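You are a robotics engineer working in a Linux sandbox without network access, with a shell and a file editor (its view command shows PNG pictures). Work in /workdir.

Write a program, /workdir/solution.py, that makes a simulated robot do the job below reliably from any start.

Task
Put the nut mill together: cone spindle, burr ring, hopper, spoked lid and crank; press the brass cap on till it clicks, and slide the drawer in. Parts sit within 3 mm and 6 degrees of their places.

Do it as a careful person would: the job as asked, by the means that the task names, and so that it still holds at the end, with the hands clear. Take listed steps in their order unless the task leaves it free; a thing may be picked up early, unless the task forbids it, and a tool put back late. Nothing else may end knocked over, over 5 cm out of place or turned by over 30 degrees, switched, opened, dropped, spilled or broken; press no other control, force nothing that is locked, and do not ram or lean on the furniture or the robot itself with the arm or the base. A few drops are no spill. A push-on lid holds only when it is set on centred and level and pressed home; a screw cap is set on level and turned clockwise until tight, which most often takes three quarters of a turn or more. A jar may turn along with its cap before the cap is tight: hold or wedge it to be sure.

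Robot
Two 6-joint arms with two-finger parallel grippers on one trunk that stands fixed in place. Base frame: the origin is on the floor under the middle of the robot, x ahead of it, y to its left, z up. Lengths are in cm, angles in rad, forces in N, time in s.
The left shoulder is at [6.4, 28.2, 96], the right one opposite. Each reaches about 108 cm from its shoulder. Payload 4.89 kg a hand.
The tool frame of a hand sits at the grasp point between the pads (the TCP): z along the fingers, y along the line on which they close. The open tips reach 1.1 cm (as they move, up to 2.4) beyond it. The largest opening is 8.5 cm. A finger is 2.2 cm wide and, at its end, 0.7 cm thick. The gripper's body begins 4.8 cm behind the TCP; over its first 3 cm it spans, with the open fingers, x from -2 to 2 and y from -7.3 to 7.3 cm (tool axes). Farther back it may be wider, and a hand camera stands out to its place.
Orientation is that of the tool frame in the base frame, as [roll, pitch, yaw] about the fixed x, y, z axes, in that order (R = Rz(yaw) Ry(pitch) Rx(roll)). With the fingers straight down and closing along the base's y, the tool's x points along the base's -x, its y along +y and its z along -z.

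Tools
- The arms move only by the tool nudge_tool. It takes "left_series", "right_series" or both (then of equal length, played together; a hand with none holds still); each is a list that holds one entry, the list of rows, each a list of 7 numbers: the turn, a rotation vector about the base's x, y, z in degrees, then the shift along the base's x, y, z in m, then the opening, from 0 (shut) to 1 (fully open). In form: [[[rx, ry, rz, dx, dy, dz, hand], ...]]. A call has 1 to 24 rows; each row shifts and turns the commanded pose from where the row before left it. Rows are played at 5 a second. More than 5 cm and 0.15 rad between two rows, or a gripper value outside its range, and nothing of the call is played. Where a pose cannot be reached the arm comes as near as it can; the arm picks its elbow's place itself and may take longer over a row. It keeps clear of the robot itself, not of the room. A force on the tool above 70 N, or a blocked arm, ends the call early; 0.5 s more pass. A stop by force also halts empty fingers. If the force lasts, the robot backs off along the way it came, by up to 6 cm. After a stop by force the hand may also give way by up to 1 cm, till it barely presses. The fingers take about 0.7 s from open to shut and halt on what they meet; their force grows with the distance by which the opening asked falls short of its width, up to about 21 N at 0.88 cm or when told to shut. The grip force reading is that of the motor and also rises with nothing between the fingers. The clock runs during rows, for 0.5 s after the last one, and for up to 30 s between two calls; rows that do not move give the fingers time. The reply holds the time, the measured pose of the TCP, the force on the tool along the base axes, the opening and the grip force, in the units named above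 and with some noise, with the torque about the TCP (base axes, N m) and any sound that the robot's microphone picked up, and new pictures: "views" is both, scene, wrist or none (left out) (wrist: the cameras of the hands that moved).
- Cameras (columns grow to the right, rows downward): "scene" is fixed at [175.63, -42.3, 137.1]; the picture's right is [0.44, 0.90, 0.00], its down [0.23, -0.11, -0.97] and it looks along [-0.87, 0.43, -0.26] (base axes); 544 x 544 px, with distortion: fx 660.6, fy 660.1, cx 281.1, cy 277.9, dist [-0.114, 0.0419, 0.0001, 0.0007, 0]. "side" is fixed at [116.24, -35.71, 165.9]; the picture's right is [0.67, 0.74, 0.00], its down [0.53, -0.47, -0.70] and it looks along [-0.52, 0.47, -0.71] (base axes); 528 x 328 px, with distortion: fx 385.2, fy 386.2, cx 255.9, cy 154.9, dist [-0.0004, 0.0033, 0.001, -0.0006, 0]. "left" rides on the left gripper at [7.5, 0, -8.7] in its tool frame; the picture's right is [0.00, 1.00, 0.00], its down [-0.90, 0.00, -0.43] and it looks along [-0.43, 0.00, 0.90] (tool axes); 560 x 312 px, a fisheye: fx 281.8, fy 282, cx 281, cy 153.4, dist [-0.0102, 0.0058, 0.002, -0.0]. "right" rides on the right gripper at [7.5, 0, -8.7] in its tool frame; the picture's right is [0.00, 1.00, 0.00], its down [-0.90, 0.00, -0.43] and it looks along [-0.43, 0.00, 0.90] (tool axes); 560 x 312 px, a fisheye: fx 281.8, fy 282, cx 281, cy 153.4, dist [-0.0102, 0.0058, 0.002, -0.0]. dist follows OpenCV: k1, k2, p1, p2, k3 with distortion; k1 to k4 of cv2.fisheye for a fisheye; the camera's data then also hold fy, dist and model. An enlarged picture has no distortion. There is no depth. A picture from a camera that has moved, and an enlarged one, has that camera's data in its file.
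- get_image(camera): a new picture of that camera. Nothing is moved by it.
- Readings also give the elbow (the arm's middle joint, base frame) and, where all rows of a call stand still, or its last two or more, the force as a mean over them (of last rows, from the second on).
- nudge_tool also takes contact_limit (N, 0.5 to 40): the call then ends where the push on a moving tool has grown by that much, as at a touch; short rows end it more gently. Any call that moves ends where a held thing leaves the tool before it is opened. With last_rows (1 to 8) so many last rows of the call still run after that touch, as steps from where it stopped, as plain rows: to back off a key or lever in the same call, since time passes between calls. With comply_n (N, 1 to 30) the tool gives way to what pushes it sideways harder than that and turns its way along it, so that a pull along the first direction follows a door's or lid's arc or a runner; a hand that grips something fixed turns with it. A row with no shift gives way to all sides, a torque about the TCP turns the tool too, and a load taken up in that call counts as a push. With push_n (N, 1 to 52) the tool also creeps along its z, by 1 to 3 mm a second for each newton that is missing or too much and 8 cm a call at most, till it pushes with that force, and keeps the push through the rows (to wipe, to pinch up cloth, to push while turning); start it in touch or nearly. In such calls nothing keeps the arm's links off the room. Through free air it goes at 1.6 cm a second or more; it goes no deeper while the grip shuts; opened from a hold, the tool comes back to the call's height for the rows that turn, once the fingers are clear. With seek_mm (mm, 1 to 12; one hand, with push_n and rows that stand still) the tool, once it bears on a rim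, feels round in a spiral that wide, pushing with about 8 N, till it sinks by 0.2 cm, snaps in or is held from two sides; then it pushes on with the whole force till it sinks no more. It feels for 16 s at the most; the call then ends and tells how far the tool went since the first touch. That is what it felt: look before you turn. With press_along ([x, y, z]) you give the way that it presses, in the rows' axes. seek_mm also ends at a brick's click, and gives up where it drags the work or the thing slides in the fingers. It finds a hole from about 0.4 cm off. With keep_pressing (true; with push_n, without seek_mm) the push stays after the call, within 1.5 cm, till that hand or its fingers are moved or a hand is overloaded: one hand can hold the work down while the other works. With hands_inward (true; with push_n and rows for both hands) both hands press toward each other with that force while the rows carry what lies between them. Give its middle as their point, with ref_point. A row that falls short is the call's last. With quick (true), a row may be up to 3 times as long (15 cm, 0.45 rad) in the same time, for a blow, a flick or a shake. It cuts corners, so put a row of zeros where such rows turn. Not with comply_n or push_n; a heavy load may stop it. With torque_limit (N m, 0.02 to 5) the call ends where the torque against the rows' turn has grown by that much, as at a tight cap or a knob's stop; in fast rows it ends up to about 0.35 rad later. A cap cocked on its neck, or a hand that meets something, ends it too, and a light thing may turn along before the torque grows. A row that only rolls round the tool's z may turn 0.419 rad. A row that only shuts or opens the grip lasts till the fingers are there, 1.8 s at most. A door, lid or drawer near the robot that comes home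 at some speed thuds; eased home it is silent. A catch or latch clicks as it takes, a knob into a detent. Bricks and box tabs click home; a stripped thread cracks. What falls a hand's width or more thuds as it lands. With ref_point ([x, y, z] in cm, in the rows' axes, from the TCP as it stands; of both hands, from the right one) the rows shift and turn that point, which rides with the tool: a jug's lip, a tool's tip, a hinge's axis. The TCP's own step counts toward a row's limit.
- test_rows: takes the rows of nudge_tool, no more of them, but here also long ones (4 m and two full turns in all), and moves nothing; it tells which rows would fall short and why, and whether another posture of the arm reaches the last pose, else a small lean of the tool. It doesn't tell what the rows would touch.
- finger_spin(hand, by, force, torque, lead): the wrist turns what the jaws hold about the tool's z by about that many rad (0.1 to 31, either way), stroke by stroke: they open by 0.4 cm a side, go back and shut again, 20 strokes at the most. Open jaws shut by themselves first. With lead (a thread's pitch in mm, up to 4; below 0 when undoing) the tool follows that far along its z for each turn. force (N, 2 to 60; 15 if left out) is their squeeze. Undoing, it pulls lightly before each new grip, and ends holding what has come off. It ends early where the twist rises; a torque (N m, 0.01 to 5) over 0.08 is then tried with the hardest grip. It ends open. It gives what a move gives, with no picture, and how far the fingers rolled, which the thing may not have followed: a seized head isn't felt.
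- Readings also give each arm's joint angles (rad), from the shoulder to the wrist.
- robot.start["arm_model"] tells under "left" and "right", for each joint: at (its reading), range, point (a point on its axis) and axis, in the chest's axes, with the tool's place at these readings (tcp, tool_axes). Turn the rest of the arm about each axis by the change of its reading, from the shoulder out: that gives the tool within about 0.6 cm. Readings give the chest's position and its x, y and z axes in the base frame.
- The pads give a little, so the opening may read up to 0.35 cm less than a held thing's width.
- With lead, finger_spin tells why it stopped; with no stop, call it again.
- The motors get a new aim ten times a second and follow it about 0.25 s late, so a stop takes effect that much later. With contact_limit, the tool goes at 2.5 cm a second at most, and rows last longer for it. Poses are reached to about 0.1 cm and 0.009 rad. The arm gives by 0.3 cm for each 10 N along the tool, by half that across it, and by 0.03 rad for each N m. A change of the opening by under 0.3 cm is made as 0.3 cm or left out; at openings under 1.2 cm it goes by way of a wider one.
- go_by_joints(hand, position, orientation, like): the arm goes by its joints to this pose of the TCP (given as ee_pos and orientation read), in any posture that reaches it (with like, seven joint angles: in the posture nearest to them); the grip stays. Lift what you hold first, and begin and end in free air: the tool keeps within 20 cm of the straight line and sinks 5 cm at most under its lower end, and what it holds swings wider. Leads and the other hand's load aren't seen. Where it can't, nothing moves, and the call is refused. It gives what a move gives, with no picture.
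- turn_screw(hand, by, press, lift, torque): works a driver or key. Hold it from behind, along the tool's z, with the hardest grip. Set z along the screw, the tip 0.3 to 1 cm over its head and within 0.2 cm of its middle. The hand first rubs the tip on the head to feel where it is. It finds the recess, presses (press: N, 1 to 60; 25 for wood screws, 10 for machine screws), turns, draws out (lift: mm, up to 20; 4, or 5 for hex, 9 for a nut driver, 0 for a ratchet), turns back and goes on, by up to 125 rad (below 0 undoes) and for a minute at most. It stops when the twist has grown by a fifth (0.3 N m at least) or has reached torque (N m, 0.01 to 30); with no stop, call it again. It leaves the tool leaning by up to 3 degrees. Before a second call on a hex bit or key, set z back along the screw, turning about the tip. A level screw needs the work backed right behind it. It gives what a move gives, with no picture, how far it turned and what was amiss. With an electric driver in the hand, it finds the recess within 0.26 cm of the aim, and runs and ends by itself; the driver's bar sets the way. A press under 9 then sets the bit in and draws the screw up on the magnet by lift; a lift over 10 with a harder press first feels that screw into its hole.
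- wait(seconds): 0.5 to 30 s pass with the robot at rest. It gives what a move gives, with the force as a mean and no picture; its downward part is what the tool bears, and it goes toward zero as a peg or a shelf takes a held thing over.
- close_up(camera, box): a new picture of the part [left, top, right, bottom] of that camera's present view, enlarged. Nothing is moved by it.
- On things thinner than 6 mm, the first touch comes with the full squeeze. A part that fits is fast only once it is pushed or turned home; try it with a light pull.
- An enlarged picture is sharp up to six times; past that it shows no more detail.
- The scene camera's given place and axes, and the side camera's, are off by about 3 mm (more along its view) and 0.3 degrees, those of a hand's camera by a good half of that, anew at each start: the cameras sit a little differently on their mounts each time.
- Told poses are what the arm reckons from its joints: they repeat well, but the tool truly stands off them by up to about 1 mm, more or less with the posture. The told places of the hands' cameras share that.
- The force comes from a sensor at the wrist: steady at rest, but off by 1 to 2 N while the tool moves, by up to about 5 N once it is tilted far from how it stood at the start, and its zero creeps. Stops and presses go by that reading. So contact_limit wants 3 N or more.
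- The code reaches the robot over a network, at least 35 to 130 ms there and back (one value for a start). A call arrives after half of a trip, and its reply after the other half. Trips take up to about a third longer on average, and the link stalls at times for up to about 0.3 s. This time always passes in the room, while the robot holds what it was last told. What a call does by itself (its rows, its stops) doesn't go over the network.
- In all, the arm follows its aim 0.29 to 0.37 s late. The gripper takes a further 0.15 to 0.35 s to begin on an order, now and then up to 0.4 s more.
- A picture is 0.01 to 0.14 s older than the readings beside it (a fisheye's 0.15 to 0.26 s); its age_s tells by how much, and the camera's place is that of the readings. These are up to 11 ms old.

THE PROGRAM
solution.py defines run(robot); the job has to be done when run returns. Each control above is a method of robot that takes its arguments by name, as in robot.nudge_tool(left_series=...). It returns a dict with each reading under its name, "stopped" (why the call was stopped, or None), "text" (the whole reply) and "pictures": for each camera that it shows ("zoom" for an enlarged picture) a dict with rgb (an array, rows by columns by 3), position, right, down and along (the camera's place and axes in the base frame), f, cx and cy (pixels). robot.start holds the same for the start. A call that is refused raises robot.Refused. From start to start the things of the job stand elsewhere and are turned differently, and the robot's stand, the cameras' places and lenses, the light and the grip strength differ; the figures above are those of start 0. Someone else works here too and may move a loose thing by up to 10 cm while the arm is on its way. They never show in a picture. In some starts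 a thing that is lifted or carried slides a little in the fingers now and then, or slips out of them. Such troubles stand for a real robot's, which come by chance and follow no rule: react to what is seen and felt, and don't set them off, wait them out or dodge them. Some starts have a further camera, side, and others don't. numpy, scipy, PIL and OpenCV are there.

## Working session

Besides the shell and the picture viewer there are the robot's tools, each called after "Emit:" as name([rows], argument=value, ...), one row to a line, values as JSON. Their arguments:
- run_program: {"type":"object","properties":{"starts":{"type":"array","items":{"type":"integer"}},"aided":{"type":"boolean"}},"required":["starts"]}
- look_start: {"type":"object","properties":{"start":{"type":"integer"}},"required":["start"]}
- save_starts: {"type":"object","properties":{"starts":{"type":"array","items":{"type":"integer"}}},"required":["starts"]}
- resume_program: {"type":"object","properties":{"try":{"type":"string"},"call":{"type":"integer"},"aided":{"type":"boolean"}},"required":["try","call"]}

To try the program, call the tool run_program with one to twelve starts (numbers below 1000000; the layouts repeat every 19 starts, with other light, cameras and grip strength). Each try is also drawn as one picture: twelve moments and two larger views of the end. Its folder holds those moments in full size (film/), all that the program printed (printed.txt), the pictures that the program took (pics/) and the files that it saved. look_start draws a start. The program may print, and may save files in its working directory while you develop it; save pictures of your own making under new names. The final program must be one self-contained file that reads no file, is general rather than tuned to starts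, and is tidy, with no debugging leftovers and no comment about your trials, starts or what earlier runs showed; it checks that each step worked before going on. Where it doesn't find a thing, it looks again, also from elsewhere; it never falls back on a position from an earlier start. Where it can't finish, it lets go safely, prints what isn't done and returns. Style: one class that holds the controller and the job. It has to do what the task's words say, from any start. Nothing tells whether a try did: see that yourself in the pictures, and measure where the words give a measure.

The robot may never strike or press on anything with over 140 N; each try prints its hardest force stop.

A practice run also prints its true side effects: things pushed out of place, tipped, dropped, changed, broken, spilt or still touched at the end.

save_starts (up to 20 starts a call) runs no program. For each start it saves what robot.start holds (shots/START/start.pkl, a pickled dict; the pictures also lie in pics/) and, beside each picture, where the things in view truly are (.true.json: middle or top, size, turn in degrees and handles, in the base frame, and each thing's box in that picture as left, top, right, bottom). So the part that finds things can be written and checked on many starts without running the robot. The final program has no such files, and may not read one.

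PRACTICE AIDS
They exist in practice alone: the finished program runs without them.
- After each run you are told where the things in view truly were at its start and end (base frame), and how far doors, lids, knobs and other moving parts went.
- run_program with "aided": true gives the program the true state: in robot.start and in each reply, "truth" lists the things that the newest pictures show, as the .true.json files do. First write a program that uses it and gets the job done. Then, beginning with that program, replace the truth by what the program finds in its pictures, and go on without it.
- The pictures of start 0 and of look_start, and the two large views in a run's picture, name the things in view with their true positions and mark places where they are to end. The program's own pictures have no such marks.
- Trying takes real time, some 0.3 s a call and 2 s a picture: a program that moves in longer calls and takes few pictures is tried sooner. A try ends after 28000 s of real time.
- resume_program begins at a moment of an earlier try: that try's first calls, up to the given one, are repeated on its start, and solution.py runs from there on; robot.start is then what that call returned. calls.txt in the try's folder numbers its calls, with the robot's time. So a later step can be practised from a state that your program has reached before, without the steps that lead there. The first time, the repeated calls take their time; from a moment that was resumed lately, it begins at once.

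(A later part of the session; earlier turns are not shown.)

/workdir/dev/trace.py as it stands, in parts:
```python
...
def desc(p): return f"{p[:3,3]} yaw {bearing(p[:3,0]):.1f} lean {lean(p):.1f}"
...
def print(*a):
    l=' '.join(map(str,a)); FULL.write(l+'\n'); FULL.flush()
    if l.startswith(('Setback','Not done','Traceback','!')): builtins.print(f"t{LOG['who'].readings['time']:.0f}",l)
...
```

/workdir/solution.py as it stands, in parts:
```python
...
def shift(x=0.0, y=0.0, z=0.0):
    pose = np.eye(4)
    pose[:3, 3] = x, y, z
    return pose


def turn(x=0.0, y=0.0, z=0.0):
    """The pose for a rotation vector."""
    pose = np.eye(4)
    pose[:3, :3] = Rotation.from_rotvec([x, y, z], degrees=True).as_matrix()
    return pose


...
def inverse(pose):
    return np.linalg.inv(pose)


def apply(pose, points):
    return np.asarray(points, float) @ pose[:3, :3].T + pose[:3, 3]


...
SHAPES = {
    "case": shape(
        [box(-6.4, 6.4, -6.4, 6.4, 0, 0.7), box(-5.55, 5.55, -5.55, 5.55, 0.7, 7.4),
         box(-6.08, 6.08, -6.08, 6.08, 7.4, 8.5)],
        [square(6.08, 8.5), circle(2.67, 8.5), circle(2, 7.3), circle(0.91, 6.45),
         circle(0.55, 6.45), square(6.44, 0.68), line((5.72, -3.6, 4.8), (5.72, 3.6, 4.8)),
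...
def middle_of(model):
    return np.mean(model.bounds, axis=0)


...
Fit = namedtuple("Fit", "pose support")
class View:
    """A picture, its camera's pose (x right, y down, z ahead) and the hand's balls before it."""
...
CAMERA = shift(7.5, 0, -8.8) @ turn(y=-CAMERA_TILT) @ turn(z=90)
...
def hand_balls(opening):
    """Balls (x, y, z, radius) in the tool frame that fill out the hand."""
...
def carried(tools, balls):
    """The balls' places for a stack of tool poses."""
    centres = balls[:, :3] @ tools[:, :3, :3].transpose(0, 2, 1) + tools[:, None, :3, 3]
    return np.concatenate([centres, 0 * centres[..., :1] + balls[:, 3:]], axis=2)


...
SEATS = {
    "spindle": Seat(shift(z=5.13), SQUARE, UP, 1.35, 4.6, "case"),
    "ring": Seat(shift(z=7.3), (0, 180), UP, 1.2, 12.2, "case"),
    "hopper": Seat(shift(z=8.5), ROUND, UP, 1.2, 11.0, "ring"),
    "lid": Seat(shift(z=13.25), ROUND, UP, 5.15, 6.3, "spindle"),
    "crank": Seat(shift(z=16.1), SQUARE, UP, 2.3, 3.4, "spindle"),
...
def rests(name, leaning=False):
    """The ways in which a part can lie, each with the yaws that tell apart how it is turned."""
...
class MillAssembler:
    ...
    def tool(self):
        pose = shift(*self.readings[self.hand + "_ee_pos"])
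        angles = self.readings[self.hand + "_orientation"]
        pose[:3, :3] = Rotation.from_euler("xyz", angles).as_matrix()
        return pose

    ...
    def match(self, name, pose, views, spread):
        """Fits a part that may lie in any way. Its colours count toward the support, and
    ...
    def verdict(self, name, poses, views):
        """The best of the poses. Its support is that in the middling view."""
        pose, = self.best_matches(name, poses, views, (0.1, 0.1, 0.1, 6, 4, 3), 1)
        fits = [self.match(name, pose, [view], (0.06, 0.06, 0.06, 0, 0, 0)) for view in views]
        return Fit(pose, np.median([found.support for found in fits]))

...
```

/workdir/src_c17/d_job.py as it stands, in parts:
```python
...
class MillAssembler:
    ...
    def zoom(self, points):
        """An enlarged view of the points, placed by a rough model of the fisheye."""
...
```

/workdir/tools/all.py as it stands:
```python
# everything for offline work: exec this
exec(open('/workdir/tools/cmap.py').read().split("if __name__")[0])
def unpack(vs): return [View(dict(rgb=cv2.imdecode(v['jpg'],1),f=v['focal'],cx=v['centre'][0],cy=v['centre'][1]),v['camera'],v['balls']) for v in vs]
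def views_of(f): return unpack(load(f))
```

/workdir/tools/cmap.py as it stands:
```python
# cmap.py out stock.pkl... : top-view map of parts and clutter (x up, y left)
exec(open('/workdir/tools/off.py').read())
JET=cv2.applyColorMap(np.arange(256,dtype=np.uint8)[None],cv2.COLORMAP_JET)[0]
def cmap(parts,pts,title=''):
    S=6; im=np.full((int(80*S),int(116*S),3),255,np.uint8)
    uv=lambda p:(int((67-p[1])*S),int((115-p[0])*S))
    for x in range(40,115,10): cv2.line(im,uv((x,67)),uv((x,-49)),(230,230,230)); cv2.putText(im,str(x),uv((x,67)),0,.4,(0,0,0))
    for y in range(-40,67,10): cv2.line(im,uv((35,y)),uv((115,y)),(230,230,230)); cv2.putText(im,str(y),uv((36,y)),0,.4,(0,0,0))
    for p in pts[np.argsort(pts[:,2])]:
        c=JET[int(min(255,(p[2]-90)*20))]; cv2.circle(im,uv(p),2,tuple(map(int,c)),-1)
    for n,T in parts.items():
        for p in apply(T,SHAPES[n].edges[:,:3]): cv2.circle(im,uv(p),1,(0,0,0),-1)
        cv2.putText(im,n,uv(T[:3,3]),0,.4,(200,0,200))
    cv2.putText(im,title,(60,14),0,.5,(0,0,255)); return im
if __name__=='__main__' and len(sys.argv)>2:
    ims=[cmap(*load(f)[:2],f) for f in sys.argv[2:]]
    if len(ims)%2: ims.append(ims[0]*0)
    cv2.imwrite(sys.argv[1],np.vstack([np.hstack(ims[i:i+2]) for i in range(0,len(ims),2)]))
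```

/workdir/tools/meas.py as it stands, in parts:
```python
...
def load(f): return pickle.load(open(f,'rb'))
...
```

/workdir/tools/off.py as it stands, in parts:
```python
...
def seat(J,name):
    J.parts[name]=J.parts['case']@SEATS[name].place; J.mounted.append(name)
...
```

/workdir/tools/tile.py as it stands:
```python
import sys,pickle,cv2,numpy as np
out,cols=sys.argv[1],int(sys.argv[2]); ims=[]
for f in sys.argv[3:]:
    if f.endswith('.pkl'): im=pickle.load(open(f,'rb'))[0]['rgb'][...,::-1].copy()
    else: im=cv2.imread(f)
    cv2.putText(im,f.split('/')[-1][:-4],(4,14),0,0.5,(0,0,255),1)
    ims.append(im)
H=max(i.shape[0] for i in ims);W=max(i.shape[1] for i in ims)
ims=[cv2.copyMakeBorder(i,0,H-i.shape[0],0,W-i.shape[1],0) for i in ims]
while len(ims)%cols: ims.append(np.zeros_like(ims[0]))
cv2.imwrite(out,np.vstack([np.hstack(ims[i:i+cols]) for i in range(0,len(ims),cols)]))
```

```bash
cd /workdir; P=runs/051_start229/pics; python3 tools/tile.py pics/t.png 5 $(ls $P/*zoom.png | sort -t/ -k4 -n | awk -F/ '{n=$4+0; if((n>=176&&n<=225)||(n>=250&&n<=260))print}' | head -20); python3 -c "
import cv2;i=cv2.imread('pics/t.png');cv2.imwrite('pics/t.png',cv2.resize(i,None,fx=.65,fy=.65,interpolation=cv2.INTER_AREA))"; sed -n '685,748p;967,997p;1012,1051p;1094,1177p' src/d_job.py
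```

```text
    def pick_up(self, name, plan):
        """A part that is on the spindle is drawn off it."""
        self.grasp(name, plan)
        x, y, z = (inverse(self.parts["case"] @ SEATS[name].place) @ self.taken_from)[:3, 3]
        on_mill = np.hypot(x, y) < 6 and name != "drawer"
        self.move(shift(z=max(SEATS[name].clear - z, 3) if on_mill else 3) @ self.aim, 0.8)

    def measure_load(self):
        """The part may have sunk or swung in the fingers. If it has, it is looked at again."""
        name, bite = self.held, self.tool() @ shift(z=tip_reach(self.finger_gap()) - 0.8)
        slides = [shift(z=-sunk) for sunk in (0.7, 1.5)]
        slides += [shift(z=-0.3) @ bite @ turn(y=swung) @ inverse(bite)
                   for swung in (10, -10, 20, -20, 30, -30)]
        for _ in range(3):
            self.parts[name] = before = self.tool() @ self.in_hand
            pose = self.measure(name, self.view_of(name), (0.2, 0.12, 0.2, 1, 3, 1.5), bite, slides)
            self.in_hand = inverse(self.tool()) @ pose
            if np.linalg.norm(turn_between(before, pose)) < 4:
                break

    def let_go(self):
        name, self.held = self.held, None
        self.parts[name] = self.tool() @ self.in_hand
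        self.set_fingers(self.grip.opening)
        self.withdraw()

    def withdraw(self):
        for tool in way_out(self.aim)[2:]:
            self.ease(tool)

    def insert(self, goal, out, slack=0.35):
        """Eases the load to the goal, against the direction `out`. Where it catches, it is drawn
        back, measured again and tried a little to one side. Returns whether it got there."""
        across = unit(np.cross(out, (0.1, 1, 0)))
        offsets = [radius * apply(turn(*out * angle), across)
                   for radius in (0.09, 0.18) for angle in (0, 120, 240, 60, 180, 300)]
        for offset in [0 * out, 0 * out, *offsets]:
            tool = shift(*offset) @ goal @ inverse(self.in_hand)
            self.move(shift(*out * ((self.aim - tool)[:3, 3] @ out)) @ tool, 0.2)
            self.feel(shift(*out * -0.25) @ tool)
            if (self.tool() - tool)[:3, 3] @ out < slack:
                return True
            self.move(shift(*out * 0.4) @ self.aim, 0.2)
            self.measure_load()
        return False

    def put_down(self, goal):
        """Brings the load over the goal, and lowers it until it stands on something."""
        self.travel(shift(z=3) @ goal @ inverse(self.in_hand))
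        with self.noting_setbacks():
            self.measure_load()
        if self.held:
            self.move(shift(z=2.5) @ goal @ inverse(self.in_hand), 0.5)
            self.feel(shift(z=-7) @ goal @ inverse(self.in_hand), 0.15)
            self.let_go()

    def put_back(self):
        """A load that has swung too far for the hand to follow is set down as it hangs."""
        goal, balls = self.taken_from, hand_balls(self.finger_gap())
        tools = raised(goal @ inverse(self.in_hand), 0.5, 3)
        if self.risk(self.hand, tools, balls, self.bodies(self.held)).max() > 3 * RISK_ALLOWED:
            goal = self.fallen(self.held, shift(z=10) @ self.taken_by @ self.in_hand)
        self.put_down(goal)

    def sight_spindle(self):
        """Measures the spindle's top, which has some play and may have turned."""
        view = self.zoom(apply(self.parts["spindle"] @ shift(z=12.9), compass(1.4, 45)))
        for spread in (0.2, 0.06):
            top = self.parts["spindle"] @ shift(z=12.4)
            self.sight_mill("spindle", view, (spread, spread, 0.03, 0.3, 0.3, 90 * spread), top)

    def line_up(self, name, goal):
        """Holds the load next to its seat and measures both. Returns the pose that seats it."""
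        guide = SEATS[name].guide
        for _ in range(3):
            self.travel(self.best_lookout(name, goal @ inverse(self.in_hand)))
            self.measure_load()
            if guide == "spindle":
                self.sight_spindle()
            else:
                self.sight_case()
            if guide == "ring":
                self.sight_mill("ring", self.view_of("ring"), (0.06, 0.06, 0.02, 0, 0, 1))
            balls = hand_balls(self.finger_gap()) - [0, 0, 0, 0.3]
            others, options = self.bodies(name), []
            for pose in self.goals(name):
                way = np.array(self.way_in(name, pose @ inverse(self.in_hand))[:-1])
                swing = np.linalg.norm(turn_between(self.parts[name], pose))
                risk = self.risk(self.hand, way, balls, others).max()
                options.append((risk + swing / 10, swing, pose))
            cost, swing, goal = min(options, key=lambda option: option[0])
            if np.isfinite(cost) and swing < 12:
                return goal
        raise Setback(f"the {name} cannot be lined up with its seat")

    def make_ready(self, name):
        """Moves a part or turns it over if it lies so that it cannot well be mounted."""
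        for _ in range(6):
            lying = lean(self.parts[name]) > 30
            cost = np.inf if lying and name != "spindle" else self.plan_seating(name).cost
            if cost <= RISK_ALLOWED or (name == "spindle" and not lying):
                return
            relay = self.plan_relay(name)
            if min(cost, relay.cost) > 2.5 * RISK_ALLOWED and self.make_room(name, relay.cost):
                continue
            with self.supposing({name: relay.goal}):
                pays = max(relay.cost + 3, self.plan_seating(name).cost + 1) < cost
            if not pays and not (lying and np.isinf(cost)):
                return
            self.relay(name, relay)
        raise Setback(f"the {name} cannot be got into a good grip")

    def mount(self, name):
        """Takes the part, lines it up with its seat, eases it in and lets go."""
        self.make_ready(name)
        seat, plan = SEATS[name], self.plan_mount(name)
        self.pick_up(name, plan)
        self.measure_load()
        goal = self.line_up(name, plan.goal)
        out = self.parts["case"][:3, :3] @ seat.way
        self.heard = ""
        try:
            for height in (seat.clear, seat.depth + 0.7, seat.depth + 0.4):
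                self.ease(shift(*out * height) @ goal @ inverse(self.in_hand))
            if not self.insert(goal, out, 2.0 if name == "drawer" else 0.35):
                raise Setback(f"the {name} does not go in")
        except Setback:
            if self.held:
                self.feel(shift(*out * seat.clear) @ goal @ inverse(self.in_hand), 0.5, 10)
            raise
        if name == "cap":
            self.press()
            self.centre_top()
        self.let_go()

    def install(self, name):
        """Mounts a part until it is seen to sit in its place."""
        for _ in range(3):
            if not self.seated(name):
                self.mount(name)
                if name != "drawer":
                    self.inspect(name, (0.15, 0.15, 0.12, 1.5, 1.5, 2))
                if name == "lid":
                    self.sight_spindle()
        if not self.seated(name):
            raise Setback(f"the {name} does not sit in its place")
        if name == "cap" and not self.clicked():
            self.press_cap_home()
        self.mounted.append(name)

    def shut_drawer(self):
        """Pushes on the drawer's front, with a fingertip on either side of its knob."""
        for force in (6, 10, 15):
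            self.reach("drawer", self.plan_push())
            home, out = self.parts["case"] @ DRAWER_HOME, self.parts["case"][:3, 0]
            left = (self.parts["drawer"] - home)[:3, 3] @ out
            self.feel(shift(*out * -(left + 2.2)) @ self.aim, 0.12, force)
            tips = apply(self.tool(), [(x, 0, tip_reach(self.finger_gap())) for x in (-1, 1)])
            left = apply(inverse(home @ DRAWER_KNOB), tips)[:, 2].min()
            self.parts["drawer"] = shift(*out * left) @ home
            self.move(shift(*out * 0.8) @ self.aim, 0.4)
            self.withdraw()
            self.inspect("drawer", (0.1, 0.05, 0.02, 0, 0, 0.5))
            if self.off_place("drawer", DRAWER_HOME)[0, 3] < 0.2:
                self.drawer_shut = True
                return
        raise Setback("the drawer does not shut")

    def work(self):
        """Takes stock and does the steps that are left."""
        self.take_stock()
        if not self.mounted:
            self.find_front()
            for _ in range(3):
                plan = self.choose_stand()
                if plan is None:
                    break
                self.drag_case(plan)
        for name in SEATS:
            if name not in self.mounted:
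                self.install(name)
        self.shut_drawer()

    def recover(self):
        """Draws an empty hand up. A load is put back where it was taken from, or if there is no
        way to that place, it is set down on what lies below it."""
        if not self.held:
            self.feel(shift(z=5) @ self.aim, 0.5, 10)
        for _ in range(3):
            if self.held:
                with self.noting_setbacks():
                    self.put_back()
        if self.held:
            self.feel(shift(z=COUNTER - self.aim[2, 3]) @ self.aim, 0.3)
            self.let_go()

    @contextmanager
    def noting_setbacks(self):
        try:
            yield
        except (Setback, self.robot.Refused) as setback:
            print(f"Setback: {setback}.")

    def assemble(self):
        for _ in range(SETBACKS_ALLOWED):
            with self.noting_setbacks():
                self.work()
                break
            with self.noting_setbacks():
                self.recover()
        with self.noting_setbacks():
            self.park()
        if not self.drawer_shut:
            left = [f"mounting the {name}" for name in SEATS if name not in self.mounted]
            print("Not done:", ", ".join(left + ["shutting the drawer"]))


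def run(robot):
    MillAssembler(robot).assemble()
```

View /workdir/pics/t.png

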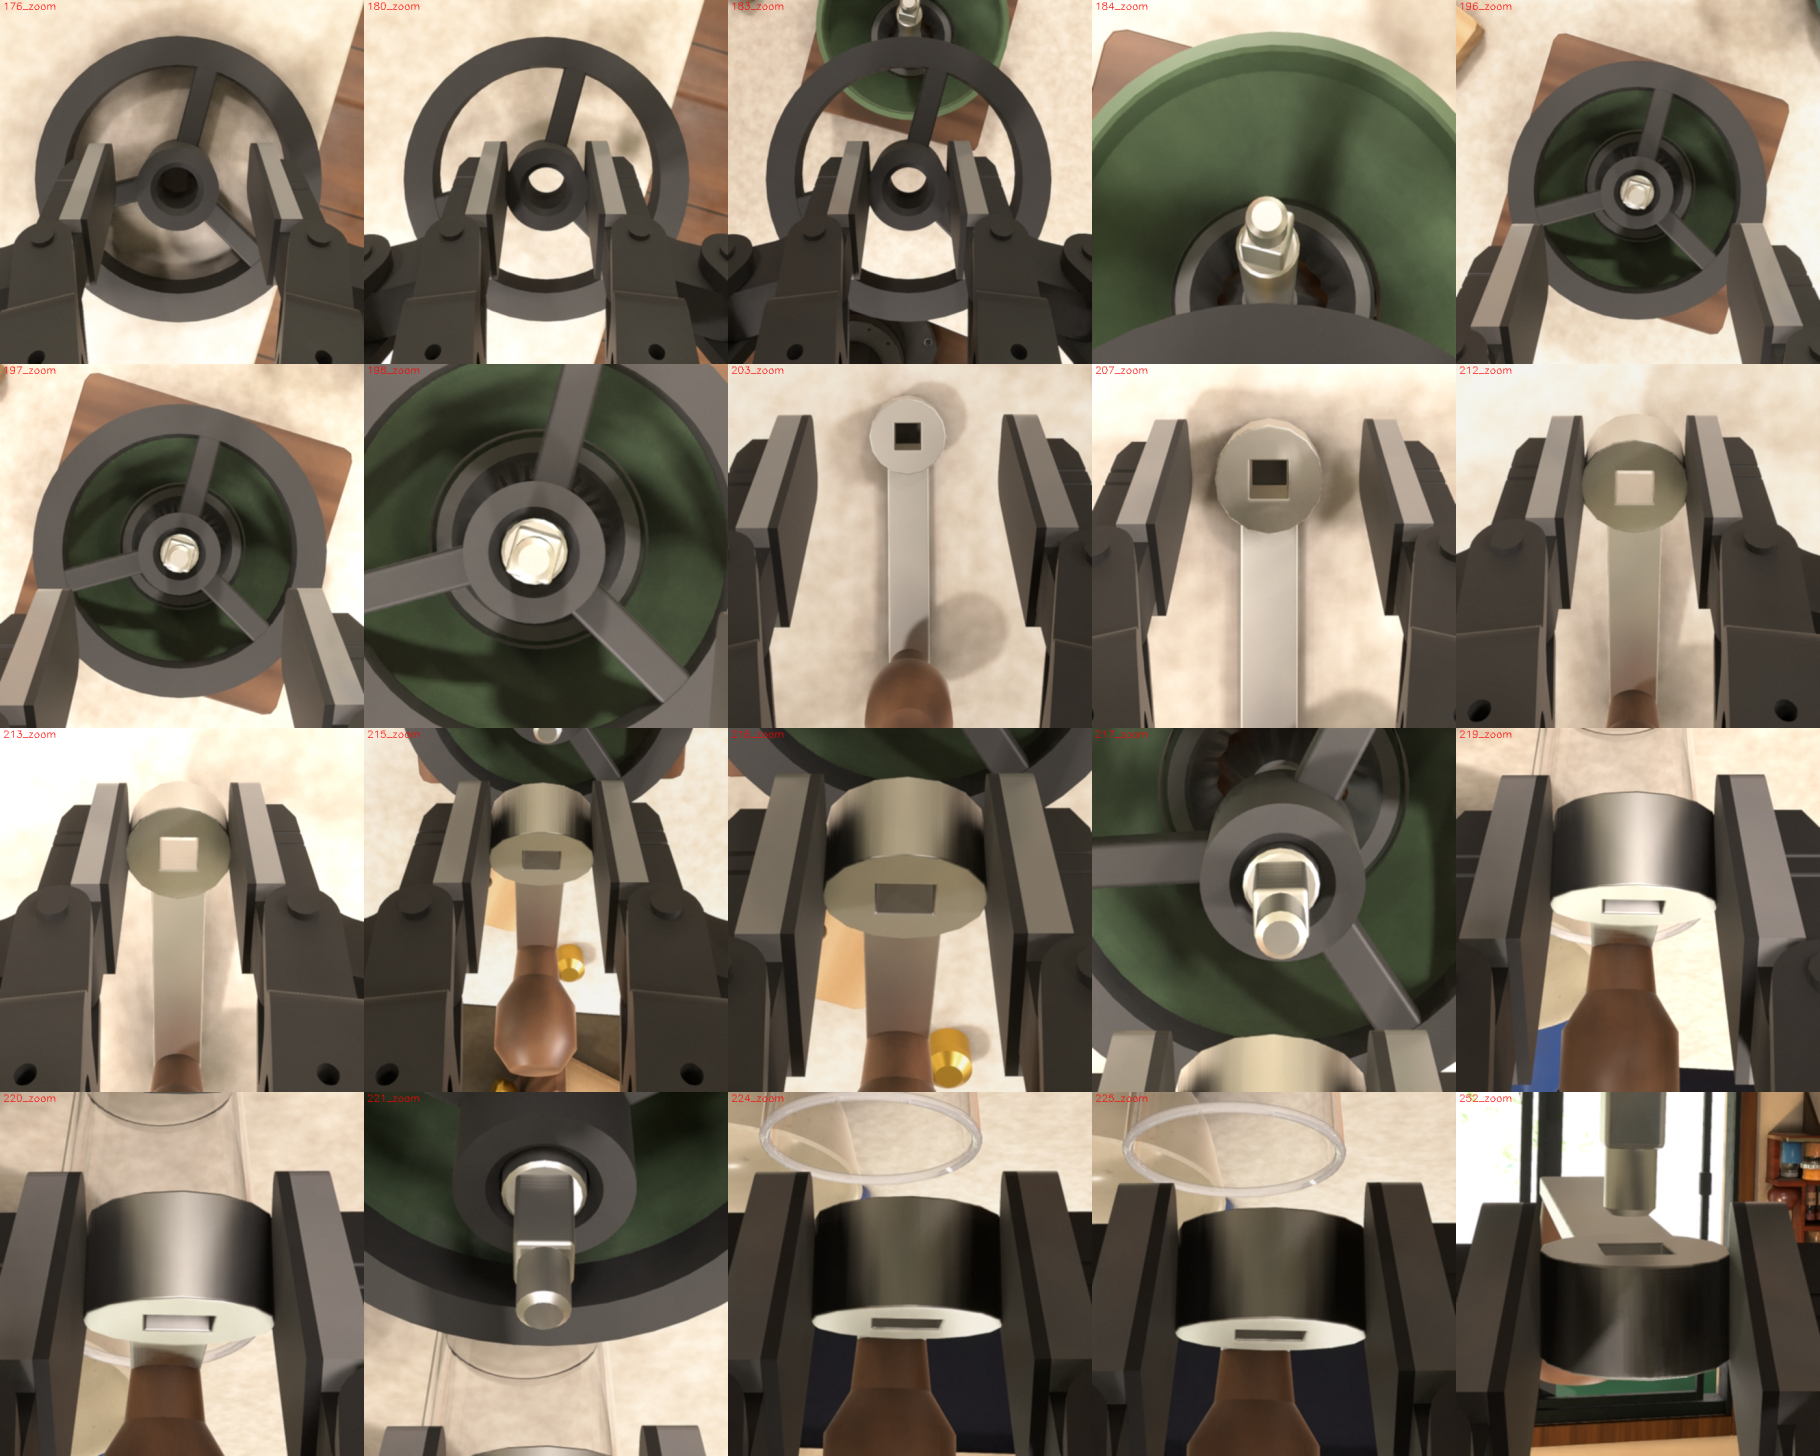

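```bash
cd /workdir; P=runs/051_start229/pics; python3 - <<'E'
import json,glob,numpy as np
rows=[]
for f in glob.glob('/workdir/runs/051_start229/pics/*zoom.json'):
    n=int(f.split('/')[-1].split('_')[0]); d=json.load(open(f))
    if 250<n<520:
        p=np.array(d['position']); v=np.array([60.5,30.3,90.8])-p; c=np.array([d['right'],d['down'],d['along']])@v
        u=c[:2]/c[2]*d['f']+[d['cx'],d['cy']]
        if c[2]>0 and (u>0).all() and (u<560).all(): rows.append((n,round(d['f']),p.round(0).tolist(),u.round(0).tolist()))
for r in sorted(rows): print(r)
E
sed -n 1,84p src/d_job.py; sed -n 120,146p src/d_job.py
```

```text
(314, 408, [66.0, 4.0, 130.0], [88.0, 74.0])
(329, 408, [48.0, 10.0, 130.0], [62.0, 400.0])
(331, 408, [57.0, 26.0, 130.0], [227.0, 301.0])
(333, 408, [53.0, 42.0, 130.0], [273.0, 137.0])
(335, 408, [68.0, 42.0, 130.0], [409.0, 214.0])
(337, 408, [72.0, 26.0, 130.0], [361.0, 379.0])
(340, 408, [63.0, 10.0, 130.0], [198.0, 479.0])
(344, 408, [87.0, 26.0, 130.0], [481.0, 477.0])
(346, 408, [83.0, 42.0, 130.0], [542.0, 315.0])
(355, 665, [66.0, 27.0, 109.0], [286.0, 319.0])
(357, 649, [54.0, 34.0, 109.0], [283.0, 259.0])
(359, 544, [64.0, 36.0, 109.0], [237.0, 301.0])
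(362, 649, [56.0, 33.0, 110.0], [159.0, 304.0])
(364, 633, [63.0, 21.0, 109.0], [187.0, 357.0])
(366, 550, [53.0, 23.0, 110.0], [224.0, 338.0])
(369, 649, [65.0, 34.0, 109.0], [423.0, 499.0])
(371, 632, [74.0, 25.0, 109.0], [369.0, 499.0])
(373, 546, [62.0, 25.0, 110.0], [439.0, 501.0])
(378, 629, [80.0, 8.0, 126.0], [314.0, 543.0])
(395, 408, [66.0, 4.0, 130.0], [90.0, 76.0])
(408, 408, [48.0, 10.0, 130.0], [61.0, 399.0])
(410, 408, [57.0, 26.0, 130.0], [226.0, 301.0])
(412, 408, [53.0, 42.0, 130.0], [273.0, 137.0])
(414, 408, [68.0, 42.0, 130.0], [408.0, 214.0])
(416, 408, [72.0, 26.0, 130.0], [362.0, 379.0])
(419, 408, [63.0, 10.0, 130.0], [197.0, 477.0])
(421, 408, [78.0, 10.0, 130.0], [309.0, 559.0])
(423, 408, [87.0, 26.0, 130.0], [481.0, 477.0])
(425, 408, [83.0, 42.0, 130.0], [541.0, 315.0])
(434, 661, [67.0, 25.0, 110.0], [252.0, 333.0])
(436, 685, [55.0, 32.0, 110.0], [230.0, 300.0])
(438, 577, [57.0, 23.0, 110.0], [291.0, 315.0])
(440, 665, [65.0, 24.0, 109.0], [172.0, 327.0])
(442, 645, [56.0, 33.0, 109.0], [138.0, 270.0])
(444, 575, [56.0, 21.0, 109.0], [207.0, 304.0])
(447, 685, [62.0, 32.0, 109.0], [350.0, 548.0])
(449, 661, [74.0, 25.0, 109.0], [346.0, 518.0])
(451, 572, [65.0, 22.0, 109.0], [381.0, 522.0])
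(453, 666, [64.0, 30.0, 110.0], [353.0, 176.0])
(455, 645, [55.0, 40.0, 109.0], [301.0, 140.0])
(457, 574, [54.0, 28.0, 109.0], [372.0, 168.0])
(472, 408, [66.0, 4.0, 130.0], [86.0, 75.0])
(485, 408, [48.0, 10.0, 130.0], [62.0, 399.0])
(487, 408, [57.0, 26.0, 130.0], [229.0, 303.0])
(489, 408, [53.0, 42.0, 130.0], [275.0, 138.0])
(491, 408, [68.0, 42.0, 130.0], [408.0, 216.0])
(493, 408, [72.0, 26.0, 130.0], [361.0, 380.0])
(495, 408, [63.0, 10.0, 130.0], [197.0, 478.0])
(498, 408, [78.0, 10.0, 130.0], [309.0, 556.0])
(500, 408, [87.0, 26.0, 130.0], [482.0, 477.0])
(502, 408, [83.0, 42.0, 130.0], [542.0, 316.0])
(510, 669, [66.0, 27.0, 109.0], [284.0, 317.0])
(512, 643, [57.0, 36.0, 109.0], [254.0, 255.0])
(514, 577, [57.0, 24.0, 109.0], [310.0, 291.0])
(517, 689, [62.0, 32.0, 109.0], [351.0, 548.0])
(519, 664, [74.0, 25.0, 110.0], [347.0, 520.0])
# ---------------------------------------------------------------- the job

# width: of the part between the pads. opening: on the way in and out. spots: (bearing in the
# part's frame, ahead, aside) of the grip. heights: of the pads' lowest corner, the best first.
# tilts: the cost of each tilt of the hand. frame: in which all this is given.
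Grip = namedtuple("Grip", "width opening spots heights tilts frame", defaults=[np.eye(4)])
# place: in the case's frame. way: out of the seat. depth: how far out it first touches.
# clear: how far out it is free to move sideways. guide: the part it is lined up on.
Seat = namedtuple("Seat", "place yaws way depth clear guide")
Plan = namedtuple("Plan", "hand grip hold goal cost")


def tilts_near(best):
    return {tilt: ((tilt - best) / 22) ** 2 for tilt in (-25, -12, 0, 12, 25, 35, 45, 60)}


def flipped(height):
    return shift(z=height) @ turn(y=180)


ROUND, SQUARE = range(0, 360, 15), range(0, 360, 90)
CENTRED = [(about, 0, 0) for about in ROUND]
CLEAR_OF_LUGS = [(about, 0, 0) for about in ROUND if 40 < about % 180 < 140]
ON_THE_TOP_PLATE = [(about, 0, aside) for about in (90, 270) for aside in (-4.35, 4.35)]
ON_THE_RIM = [(about, 0, aside) for about in ROUND for aside in (-4.78, 4.78)]
GRIPS = {
    "case": Grip(3.5, 5.3, ON_THE_TOP_PLATE, [7.5], tilts_near(0)),
    "spindle": Grip(1.2, 3.6, CENTRED, [8.3], tilts_near(25)),
    "ring": Grip(5.15, 7.0, CLEAR_OF_LUGS, [1.35], tilts_near(35)),
    "hopper": Grip(0.35, 2.2, ON_THE_RIM, [4.45], tilts_near(5)),
    "lid": Grip(2.6, 4.4, CENTRED, [1.3], tilts_near(25)),
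    "crank": Grip(2.4, 4.0, CENTRED[2:-1], [0.18, 0.5], tilts_near(20)),
    "cap": Grip(2.1, 3.8, CENTRED, [0.25], tilts_near(25)),
    "drawer": Grip(7.2, 8.5, [(180, -x, 0) for x in (0.8, 2.4, 2.8)], [1.7], {25: 0, 30: 0.2}),
}
ASTRIDE_KNOB = Grip(3.2, 3.2, [(0, 8.4, 0), (180, -8.4, 0)], [1.2], tilts_near(35))
ON_THE_CAP = Grip(0.0, 0.0, CENTRED, [2.2], tilts_near(0))

# A part that has fallen is turned upright, by way of its side if it is upside down.
STEEP = {tilt: (abs(tilt) / 65) ** 4 for tilt in (-90, -65, -55, -45, -30, 0, 30, 45, 55, 65, 90)}
LYING_SPINDLE = Grip(1.2, 2.6, CENTRED, [6.3, 4.8, 7.8], {45: 0.5, 55: 0.0, 65: 0.5, 75: 2.0})
ANYHOW = {tilt: ((tilt - 90) / 40) ** 2 for tilt in range(45, 136, 15)}
FROM_BELOW = {
    "ring": Grip(5.15, 7.0, CLEAR_OF_LUGS, [0.3], STEEP, flipped(2.4)),
    "hopper": Grip(6.06, 7.8, CENTRED, [4.3], STEEP, flipped(5.5)),
    "cap": Grip(2.1, 3.8, CENTRED, [0.2], STEEP, flipped(1.82)),
}
ACROSS_ITS_ENDS = {
    "ring": Grip(2.4, 3.8, CENTRED[::12], [1.2], tilts_near(0)),
    "cap": Grip(1.82, 3.2, CENTRED[::12], [-0.6], tilts_near(0)),
}
# The cap is small enough to turn into line with the pads, from whichever side they take it.
FROM_ANY_SIDE = Grip(2.2, 3.2, CENTRED, [-0.65], dict.fromkeys((-45, -20, 0, 20, 35, 50, 65), 6))
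ON_ITS_SIDE = {
    "spindle": [turn(y=96.8)], "hopper": [turn(y=66)], "cap": [turn(y=90)],
    "ring": [turn(y=90) @ turn(z=roll) for roll in (0, -35, 35)],
    "crank": [turn(z=90 * side) @ turn(y=3) @ turn(x=75 * side) for side in (1, -1)],
}
PROPPED = {"spindle": (25, 50, 70), "ring": (25, 55, 125, 155), "hopper": (20, 40, 140, 160),
           "lid": (20, 40), "crank": (20, 40), "cap": (30, 60, 120, 150), "drawer": (15, 30)}
LEANING = {"spindle": [turn(y=angle) for angle in (15, 25, 35, 45, 80)]}

SEATS = {
    "spindle": Seat(shift(z=5.13), SQUARE, UP, 1.35, 4.6, "case"),
    "ring": Seat(shift(z=7.3), (0, 180), UP, 1.2, 12.2, "case"),
    "hopper": Seat(shift(z=8.5), ROUND, UP, 1.2, 11.0, "ring"),
    "lid": Seat(shift(z=13.25), ROUND, UP, 5.15, 6.3, "spindle"),
    "crank": Seat(shift(z=16.1), SQUARE, UP, 2.3, 3.4, "spindle"),
    "cap": Seat(shift(z=17.52), ROUND, UP, 0.8, 2.0, "spindle"),
    "drawer": Seat(shift(5.2, 0, 1.14), (0,), np.array([1.0, 0, 0]), 5.9, 6.4, "case"),
}
IN_THE_BLOCK = shift(z=0.5)
DRAWER_HOME = shift(0.6, 0, 0.97)
DRAWER_LANE = np.array([(x, y, z) for x in np.arange(7, 20.1, 1) for y in np.arange(-5, 5.1, 1)
                        for z in (1, 3) if x < 18.1 or z > 2 > abs(y)])

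YAWS = {"case": range(0, 180, 5), "hopper": [0], "lid": range(0, 120, 6),
        "drawer": range(0, 360, 4), "crank": range(0, 360, 4), "block": range(0, 90, 6),
        "ring": range(0, 180, 15), "cap": [0], "spindle": range(0, 90, 15)}
SURVEY_PLACES = {"left": ((1, 42), (5, 26), (-4, 10)), "right": ((-2, -28), (3, -12), (-0.5, 4))}
RISK_ALLOWED = 7.0
SURELY_THERE = 0.64
SETBACKS_ALLOWED = 12



def rests(name, leaning=False):
    """The ways in which a part can lie, each with the yaws that tell apart how it is turned."""
    ways = [(turn(), YAWS[name])]
    ways += [(turn(y=180), YAWS[name])] if name in FROM_BELOW else []
    tipped = ON_ITS_SIDE.get(name, []) + (LEANING.get(name, []) if leaning else [])
    ways += [(turned, range(0, 360, 6)) for turned in tipped]
    return [(laid(SHAPES[name], turned), yaws) for turned, yaws in ways]


def a_dozen(yaws):
    return yaws[::max(1, len(yaws) // 12)]


def overlap(body, others, gap=0.0):
    """Whether the (model, pose) body comes nearer than `gap` to one of the others."""
    return any(distance(*a, apply(b[1], b[0].edges[:, :3]), gap).min() < gap
               for other in others for a, b in ((body, other), (other, body)))


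def from_afar(name, pose, views, others):
    """Fits a part that stands upright on the counter to the nearest of the views."""
    return fit(SHAPES[name], pose, nearest(views, pose), (0.2, 0.2, 0, 0, 0, 3), None, others)


class Setback(Exception):
```

Emit:
run_program(starts=[231])

```text
start 231: the program ran to its end; ended at 959 s after 488 calls; force stops 0; side effects: none; picture: runs/052_start231/film.png
truly, at the start (base frame, cm): nut mill case middle [78.4, 19.8, 94.2], turned 173.0 degrees; cone spindle middle [78.6, 33.4, 97.1], turned -107.0 degrees; burr ring middle [67.1, 35.1, 91.2], turned 63.0 degrees; hopper middle [80.0, 3.7, 92.7], turned -61.0 degrees; spoked lid middle [78.0, -12.5, 91.3], turned 2.0 degrees; crank middle [98.3, 33.2, 92.0], turned -68.0 degrees; mill drawer middle [71.0, 46.8, 92.2], turned 86.0 degrees; brass cap middle [62.8, 9.5, 90.9], turned -71.0 degrees
truly, at the end (base frame, cm): nut mill case middle [71.8, 20.5, 94.2], turned -155.0 degrees; cone spindle middle [71.8, 20.5, 101.7], turned -153.0 degrees; burr ring middle [71.7, 20.5, 98.5], turned 25.0 degrees; hopper middle [71.7, 20.5, 101.2], turned -69.0 degrees; spoked lid middle [71.7, 20.5, 104.6], turned 10.0 degrees; crank middle [73.7, 16.8, 107.8], turned -63.0 degrees; mill drawer middle [70.6, 22.8, 93.2], turned -155.0 degrees; brass cap middle [71.8, 20.5, 108.3], turned -74.0 degrees
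truly, parts that move: kitchen scale tare button slides from 0 (shut) to 2 (open) mm: -0 at the start, -0 to -0 on the way, -0 at the end
Setback: the case is not where it was.
Setback: the drawer slipped out of the fingers.
Setback: the drawer slipped out of the fingers.
```

```bash
cd /workdir; cp solution.py solution_c17.bak; P=runs/051_start229/pics; python3 tools/tile.py pics/t.png 4 $(ls $P/*zoom.png | sort -t/ -k4 -n | awk -F/ '{n=$4+0; if((n>=284&&n<=305)||(n>=355&&n<=359))print}' | tail -8); python3 -c "
import cv2;i=cv2.imread('pics/t.png');cv2.imwrite('pics/t.png',cv2.resize(i,None,fx=.7,fy=.7,interpolation=cv2.INTER_AREA))"
export OMP_NUM_THREADS=1; cat > tools/r229.py <<'E'
exec(open('/workdir/tools/all.py').read())
import json
ST=load('/workdir/tools/stands.pkl')
def view(n):
    d=json.load(open(f'/workdir/runs/051_start229/pics/{n}_zoom.json')); cam=shift(*d['position']); cam[:3,:3]=Rotation.from_matrix(np.c_[d['right'],d['down'],d['along']]).as_matrix()
    d['rgb']=cv2.imread(f'/workdir/runs/051_start229/pics/{n}_zoom.png')[...,::-1]; tool=cam@inverse(CAMERA)
    return View(d,cam,carried(tool[None],hand_balls(8.5))[0])
L=229%19; J=job(L); J.clutter=cKDTree(ST[L][1]); J.work_area=ST[L][2]
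for n in list(SEATS)[:4]: seat(J,n)
del J.parts['crank']; m=SHAPES['crank']
for ns in ((355,357,359),(434,436,438),(510,512,514)):
    vs=[view(n) for n in ns]
    for k,(rest,_) in enumerate(rests('crank')):
        if k==0: continue
        best=Fit(np.eye(4),0)
        for yaw in range(0,360,15):
            T=shift(60.5,30.3,90)@turn(z=yaw)@rest
            f=J.match('crank',T,vs,(0.9,0.9,0.3,3,3,8)); best=min(best,f,key=by_support)
        v=J.verdict('crank',[best.pose],vs)
        print(ns,k,desc(v.pose),'%.2f %.2f'%(best.support,v.support),'mid',apply(v.pose,middle_of(m)).round(1),'low %.2f'%apply(v.pose,m.skin)[:,2].min(),flush=True)
E
timeout 150 python3 -u tools/r229.py
```

```text
(355, 357, 359) 1 [57.52 35.13 91.32] yaw -16.1 lean 78.0 0.30 0.34 mid [60.9 32.1 91.4] low 89.94
(355, 357, 359) 2 [56.07 29.19 90.8 ] yaw -11.1 lean 88.9 0.53 0.61 mid [60.4 30.4 91.1] low 89.64
(434, 436, 438) 1 [62.8 27.9 91.1] yaw 170.5 lean 78.2 0.38 0.43 mid [59.1 30.5 91.5] low 89.92
(434, 436, 438) 2 [56.09 29.11 90.38] yaw -10.9 lean 89.5 0.35 0.42 mid [60.4 30.3 90.9] low 89.23
(510, 512, 514) 1 [63.12 26.57 91.08] yaw 150.7 lean 74.4 0.31 0.29 mid [60.5 30.2 91.3] low 89.82
(510, 512, 514) 2 [56.11 29.09 90.39] yaw -10.7 lean 89.9 0.56 0.41 mid [60.4 30.3 90.9] low 89.25
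```

View /workdir/pics/t.png

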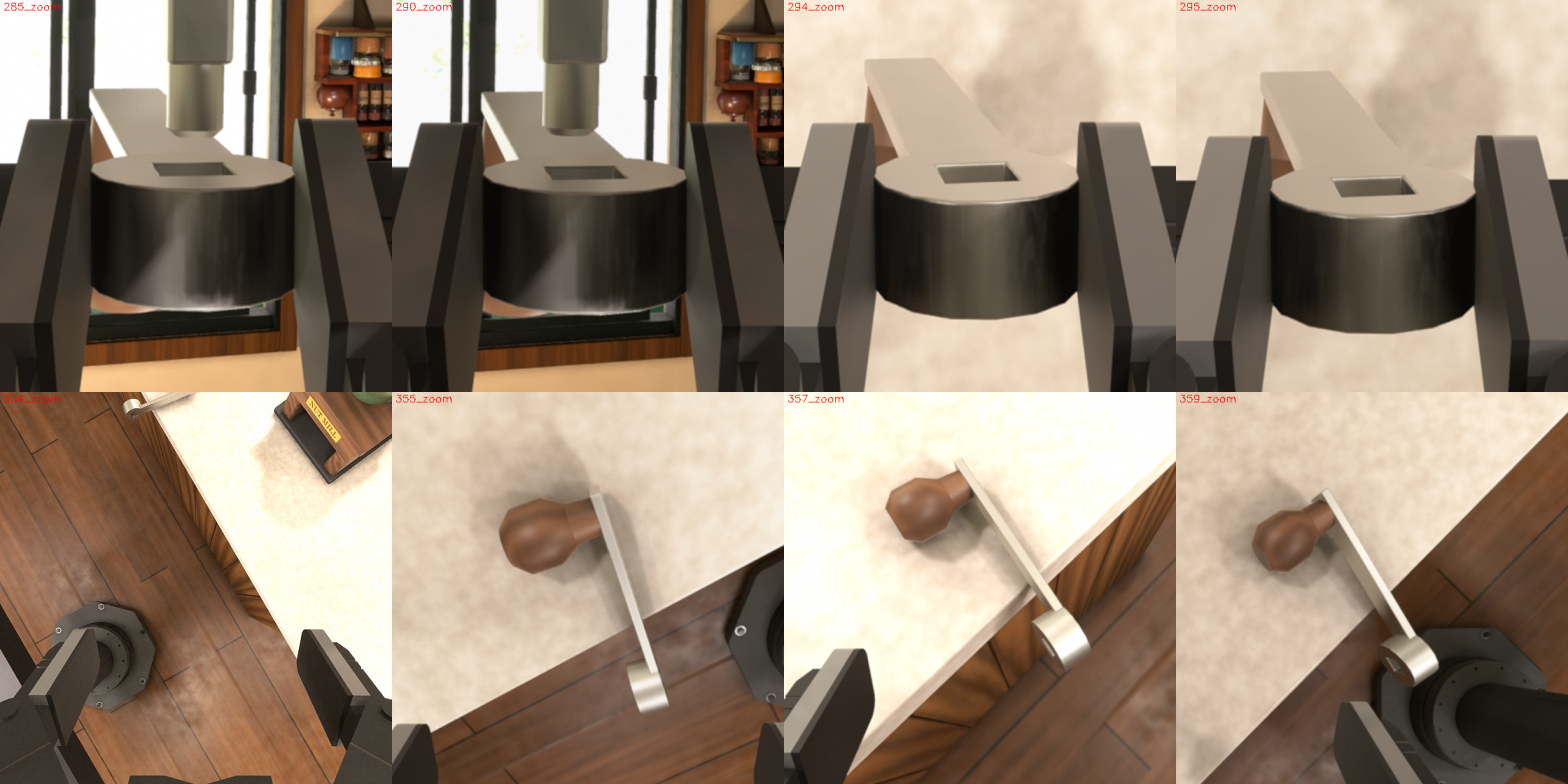

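```bash
cd /workdir; rm -f solution_c17.bak log.txt; rm -rf __pycache__; md5sum solution.py runs/052_start231/solution.py runs/051_start222/solution.py; grep -n "^import\|^from\|^class \|open(\|print(" solution.py; grep -n -i "trial\|run 0\|debug\|todo\|truth" solution.py
```

```text
52af7451b6f4419a8d21a76b4b158d34  solution.py
52af7451b6f4419a8d21a76b4b158d34  runs/052_start231/solution.py
52af7451b6f4419a8d21a76b4b158d34  runs/051_start222/solution.py
6:from collections import namedtuple
7:from contextlib import contextmanager
8:from functools import lru_cache
9:from itertools import product
11:import cv2
12:import numpy as np
13:from scipy.sparse.csgraph import connected_components, dijkstra
14:from scipy.spatial import cKDTree
15:from scipy.spatial.transform import Rotation
352:class View:
938:class Setback(Exception):
942:class MillAssembler:
1869:            print("Not certain: the cap was pressed hard twice, but no click was heard.")
1952:            print(f"Setback: {setback}.")
1965:            print("Not done:", ", ".join(left + ["shutting the drawer"]))
```

View /workdir/runs/052_start231/film.png

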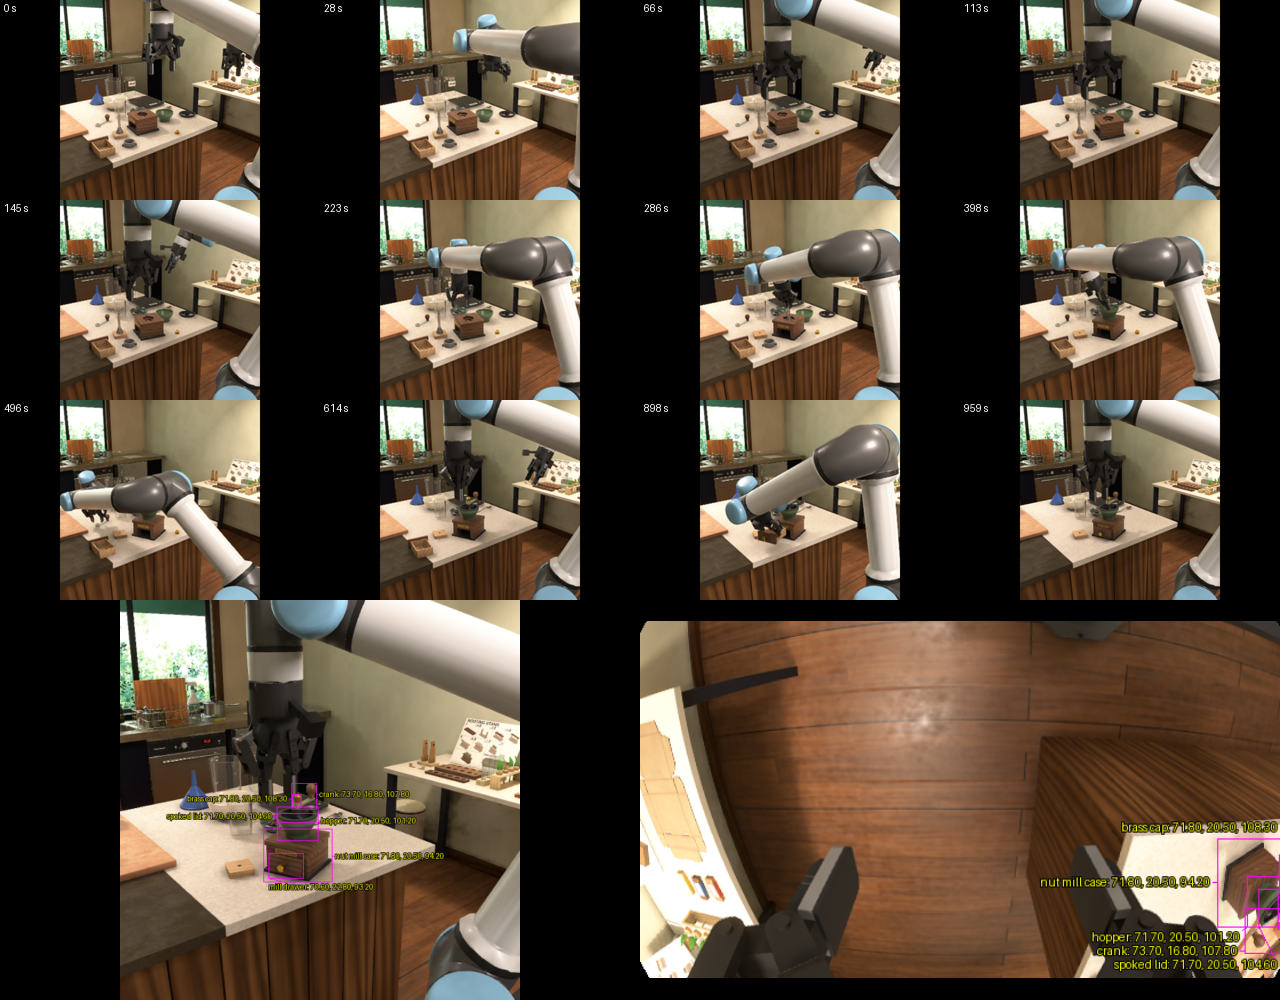

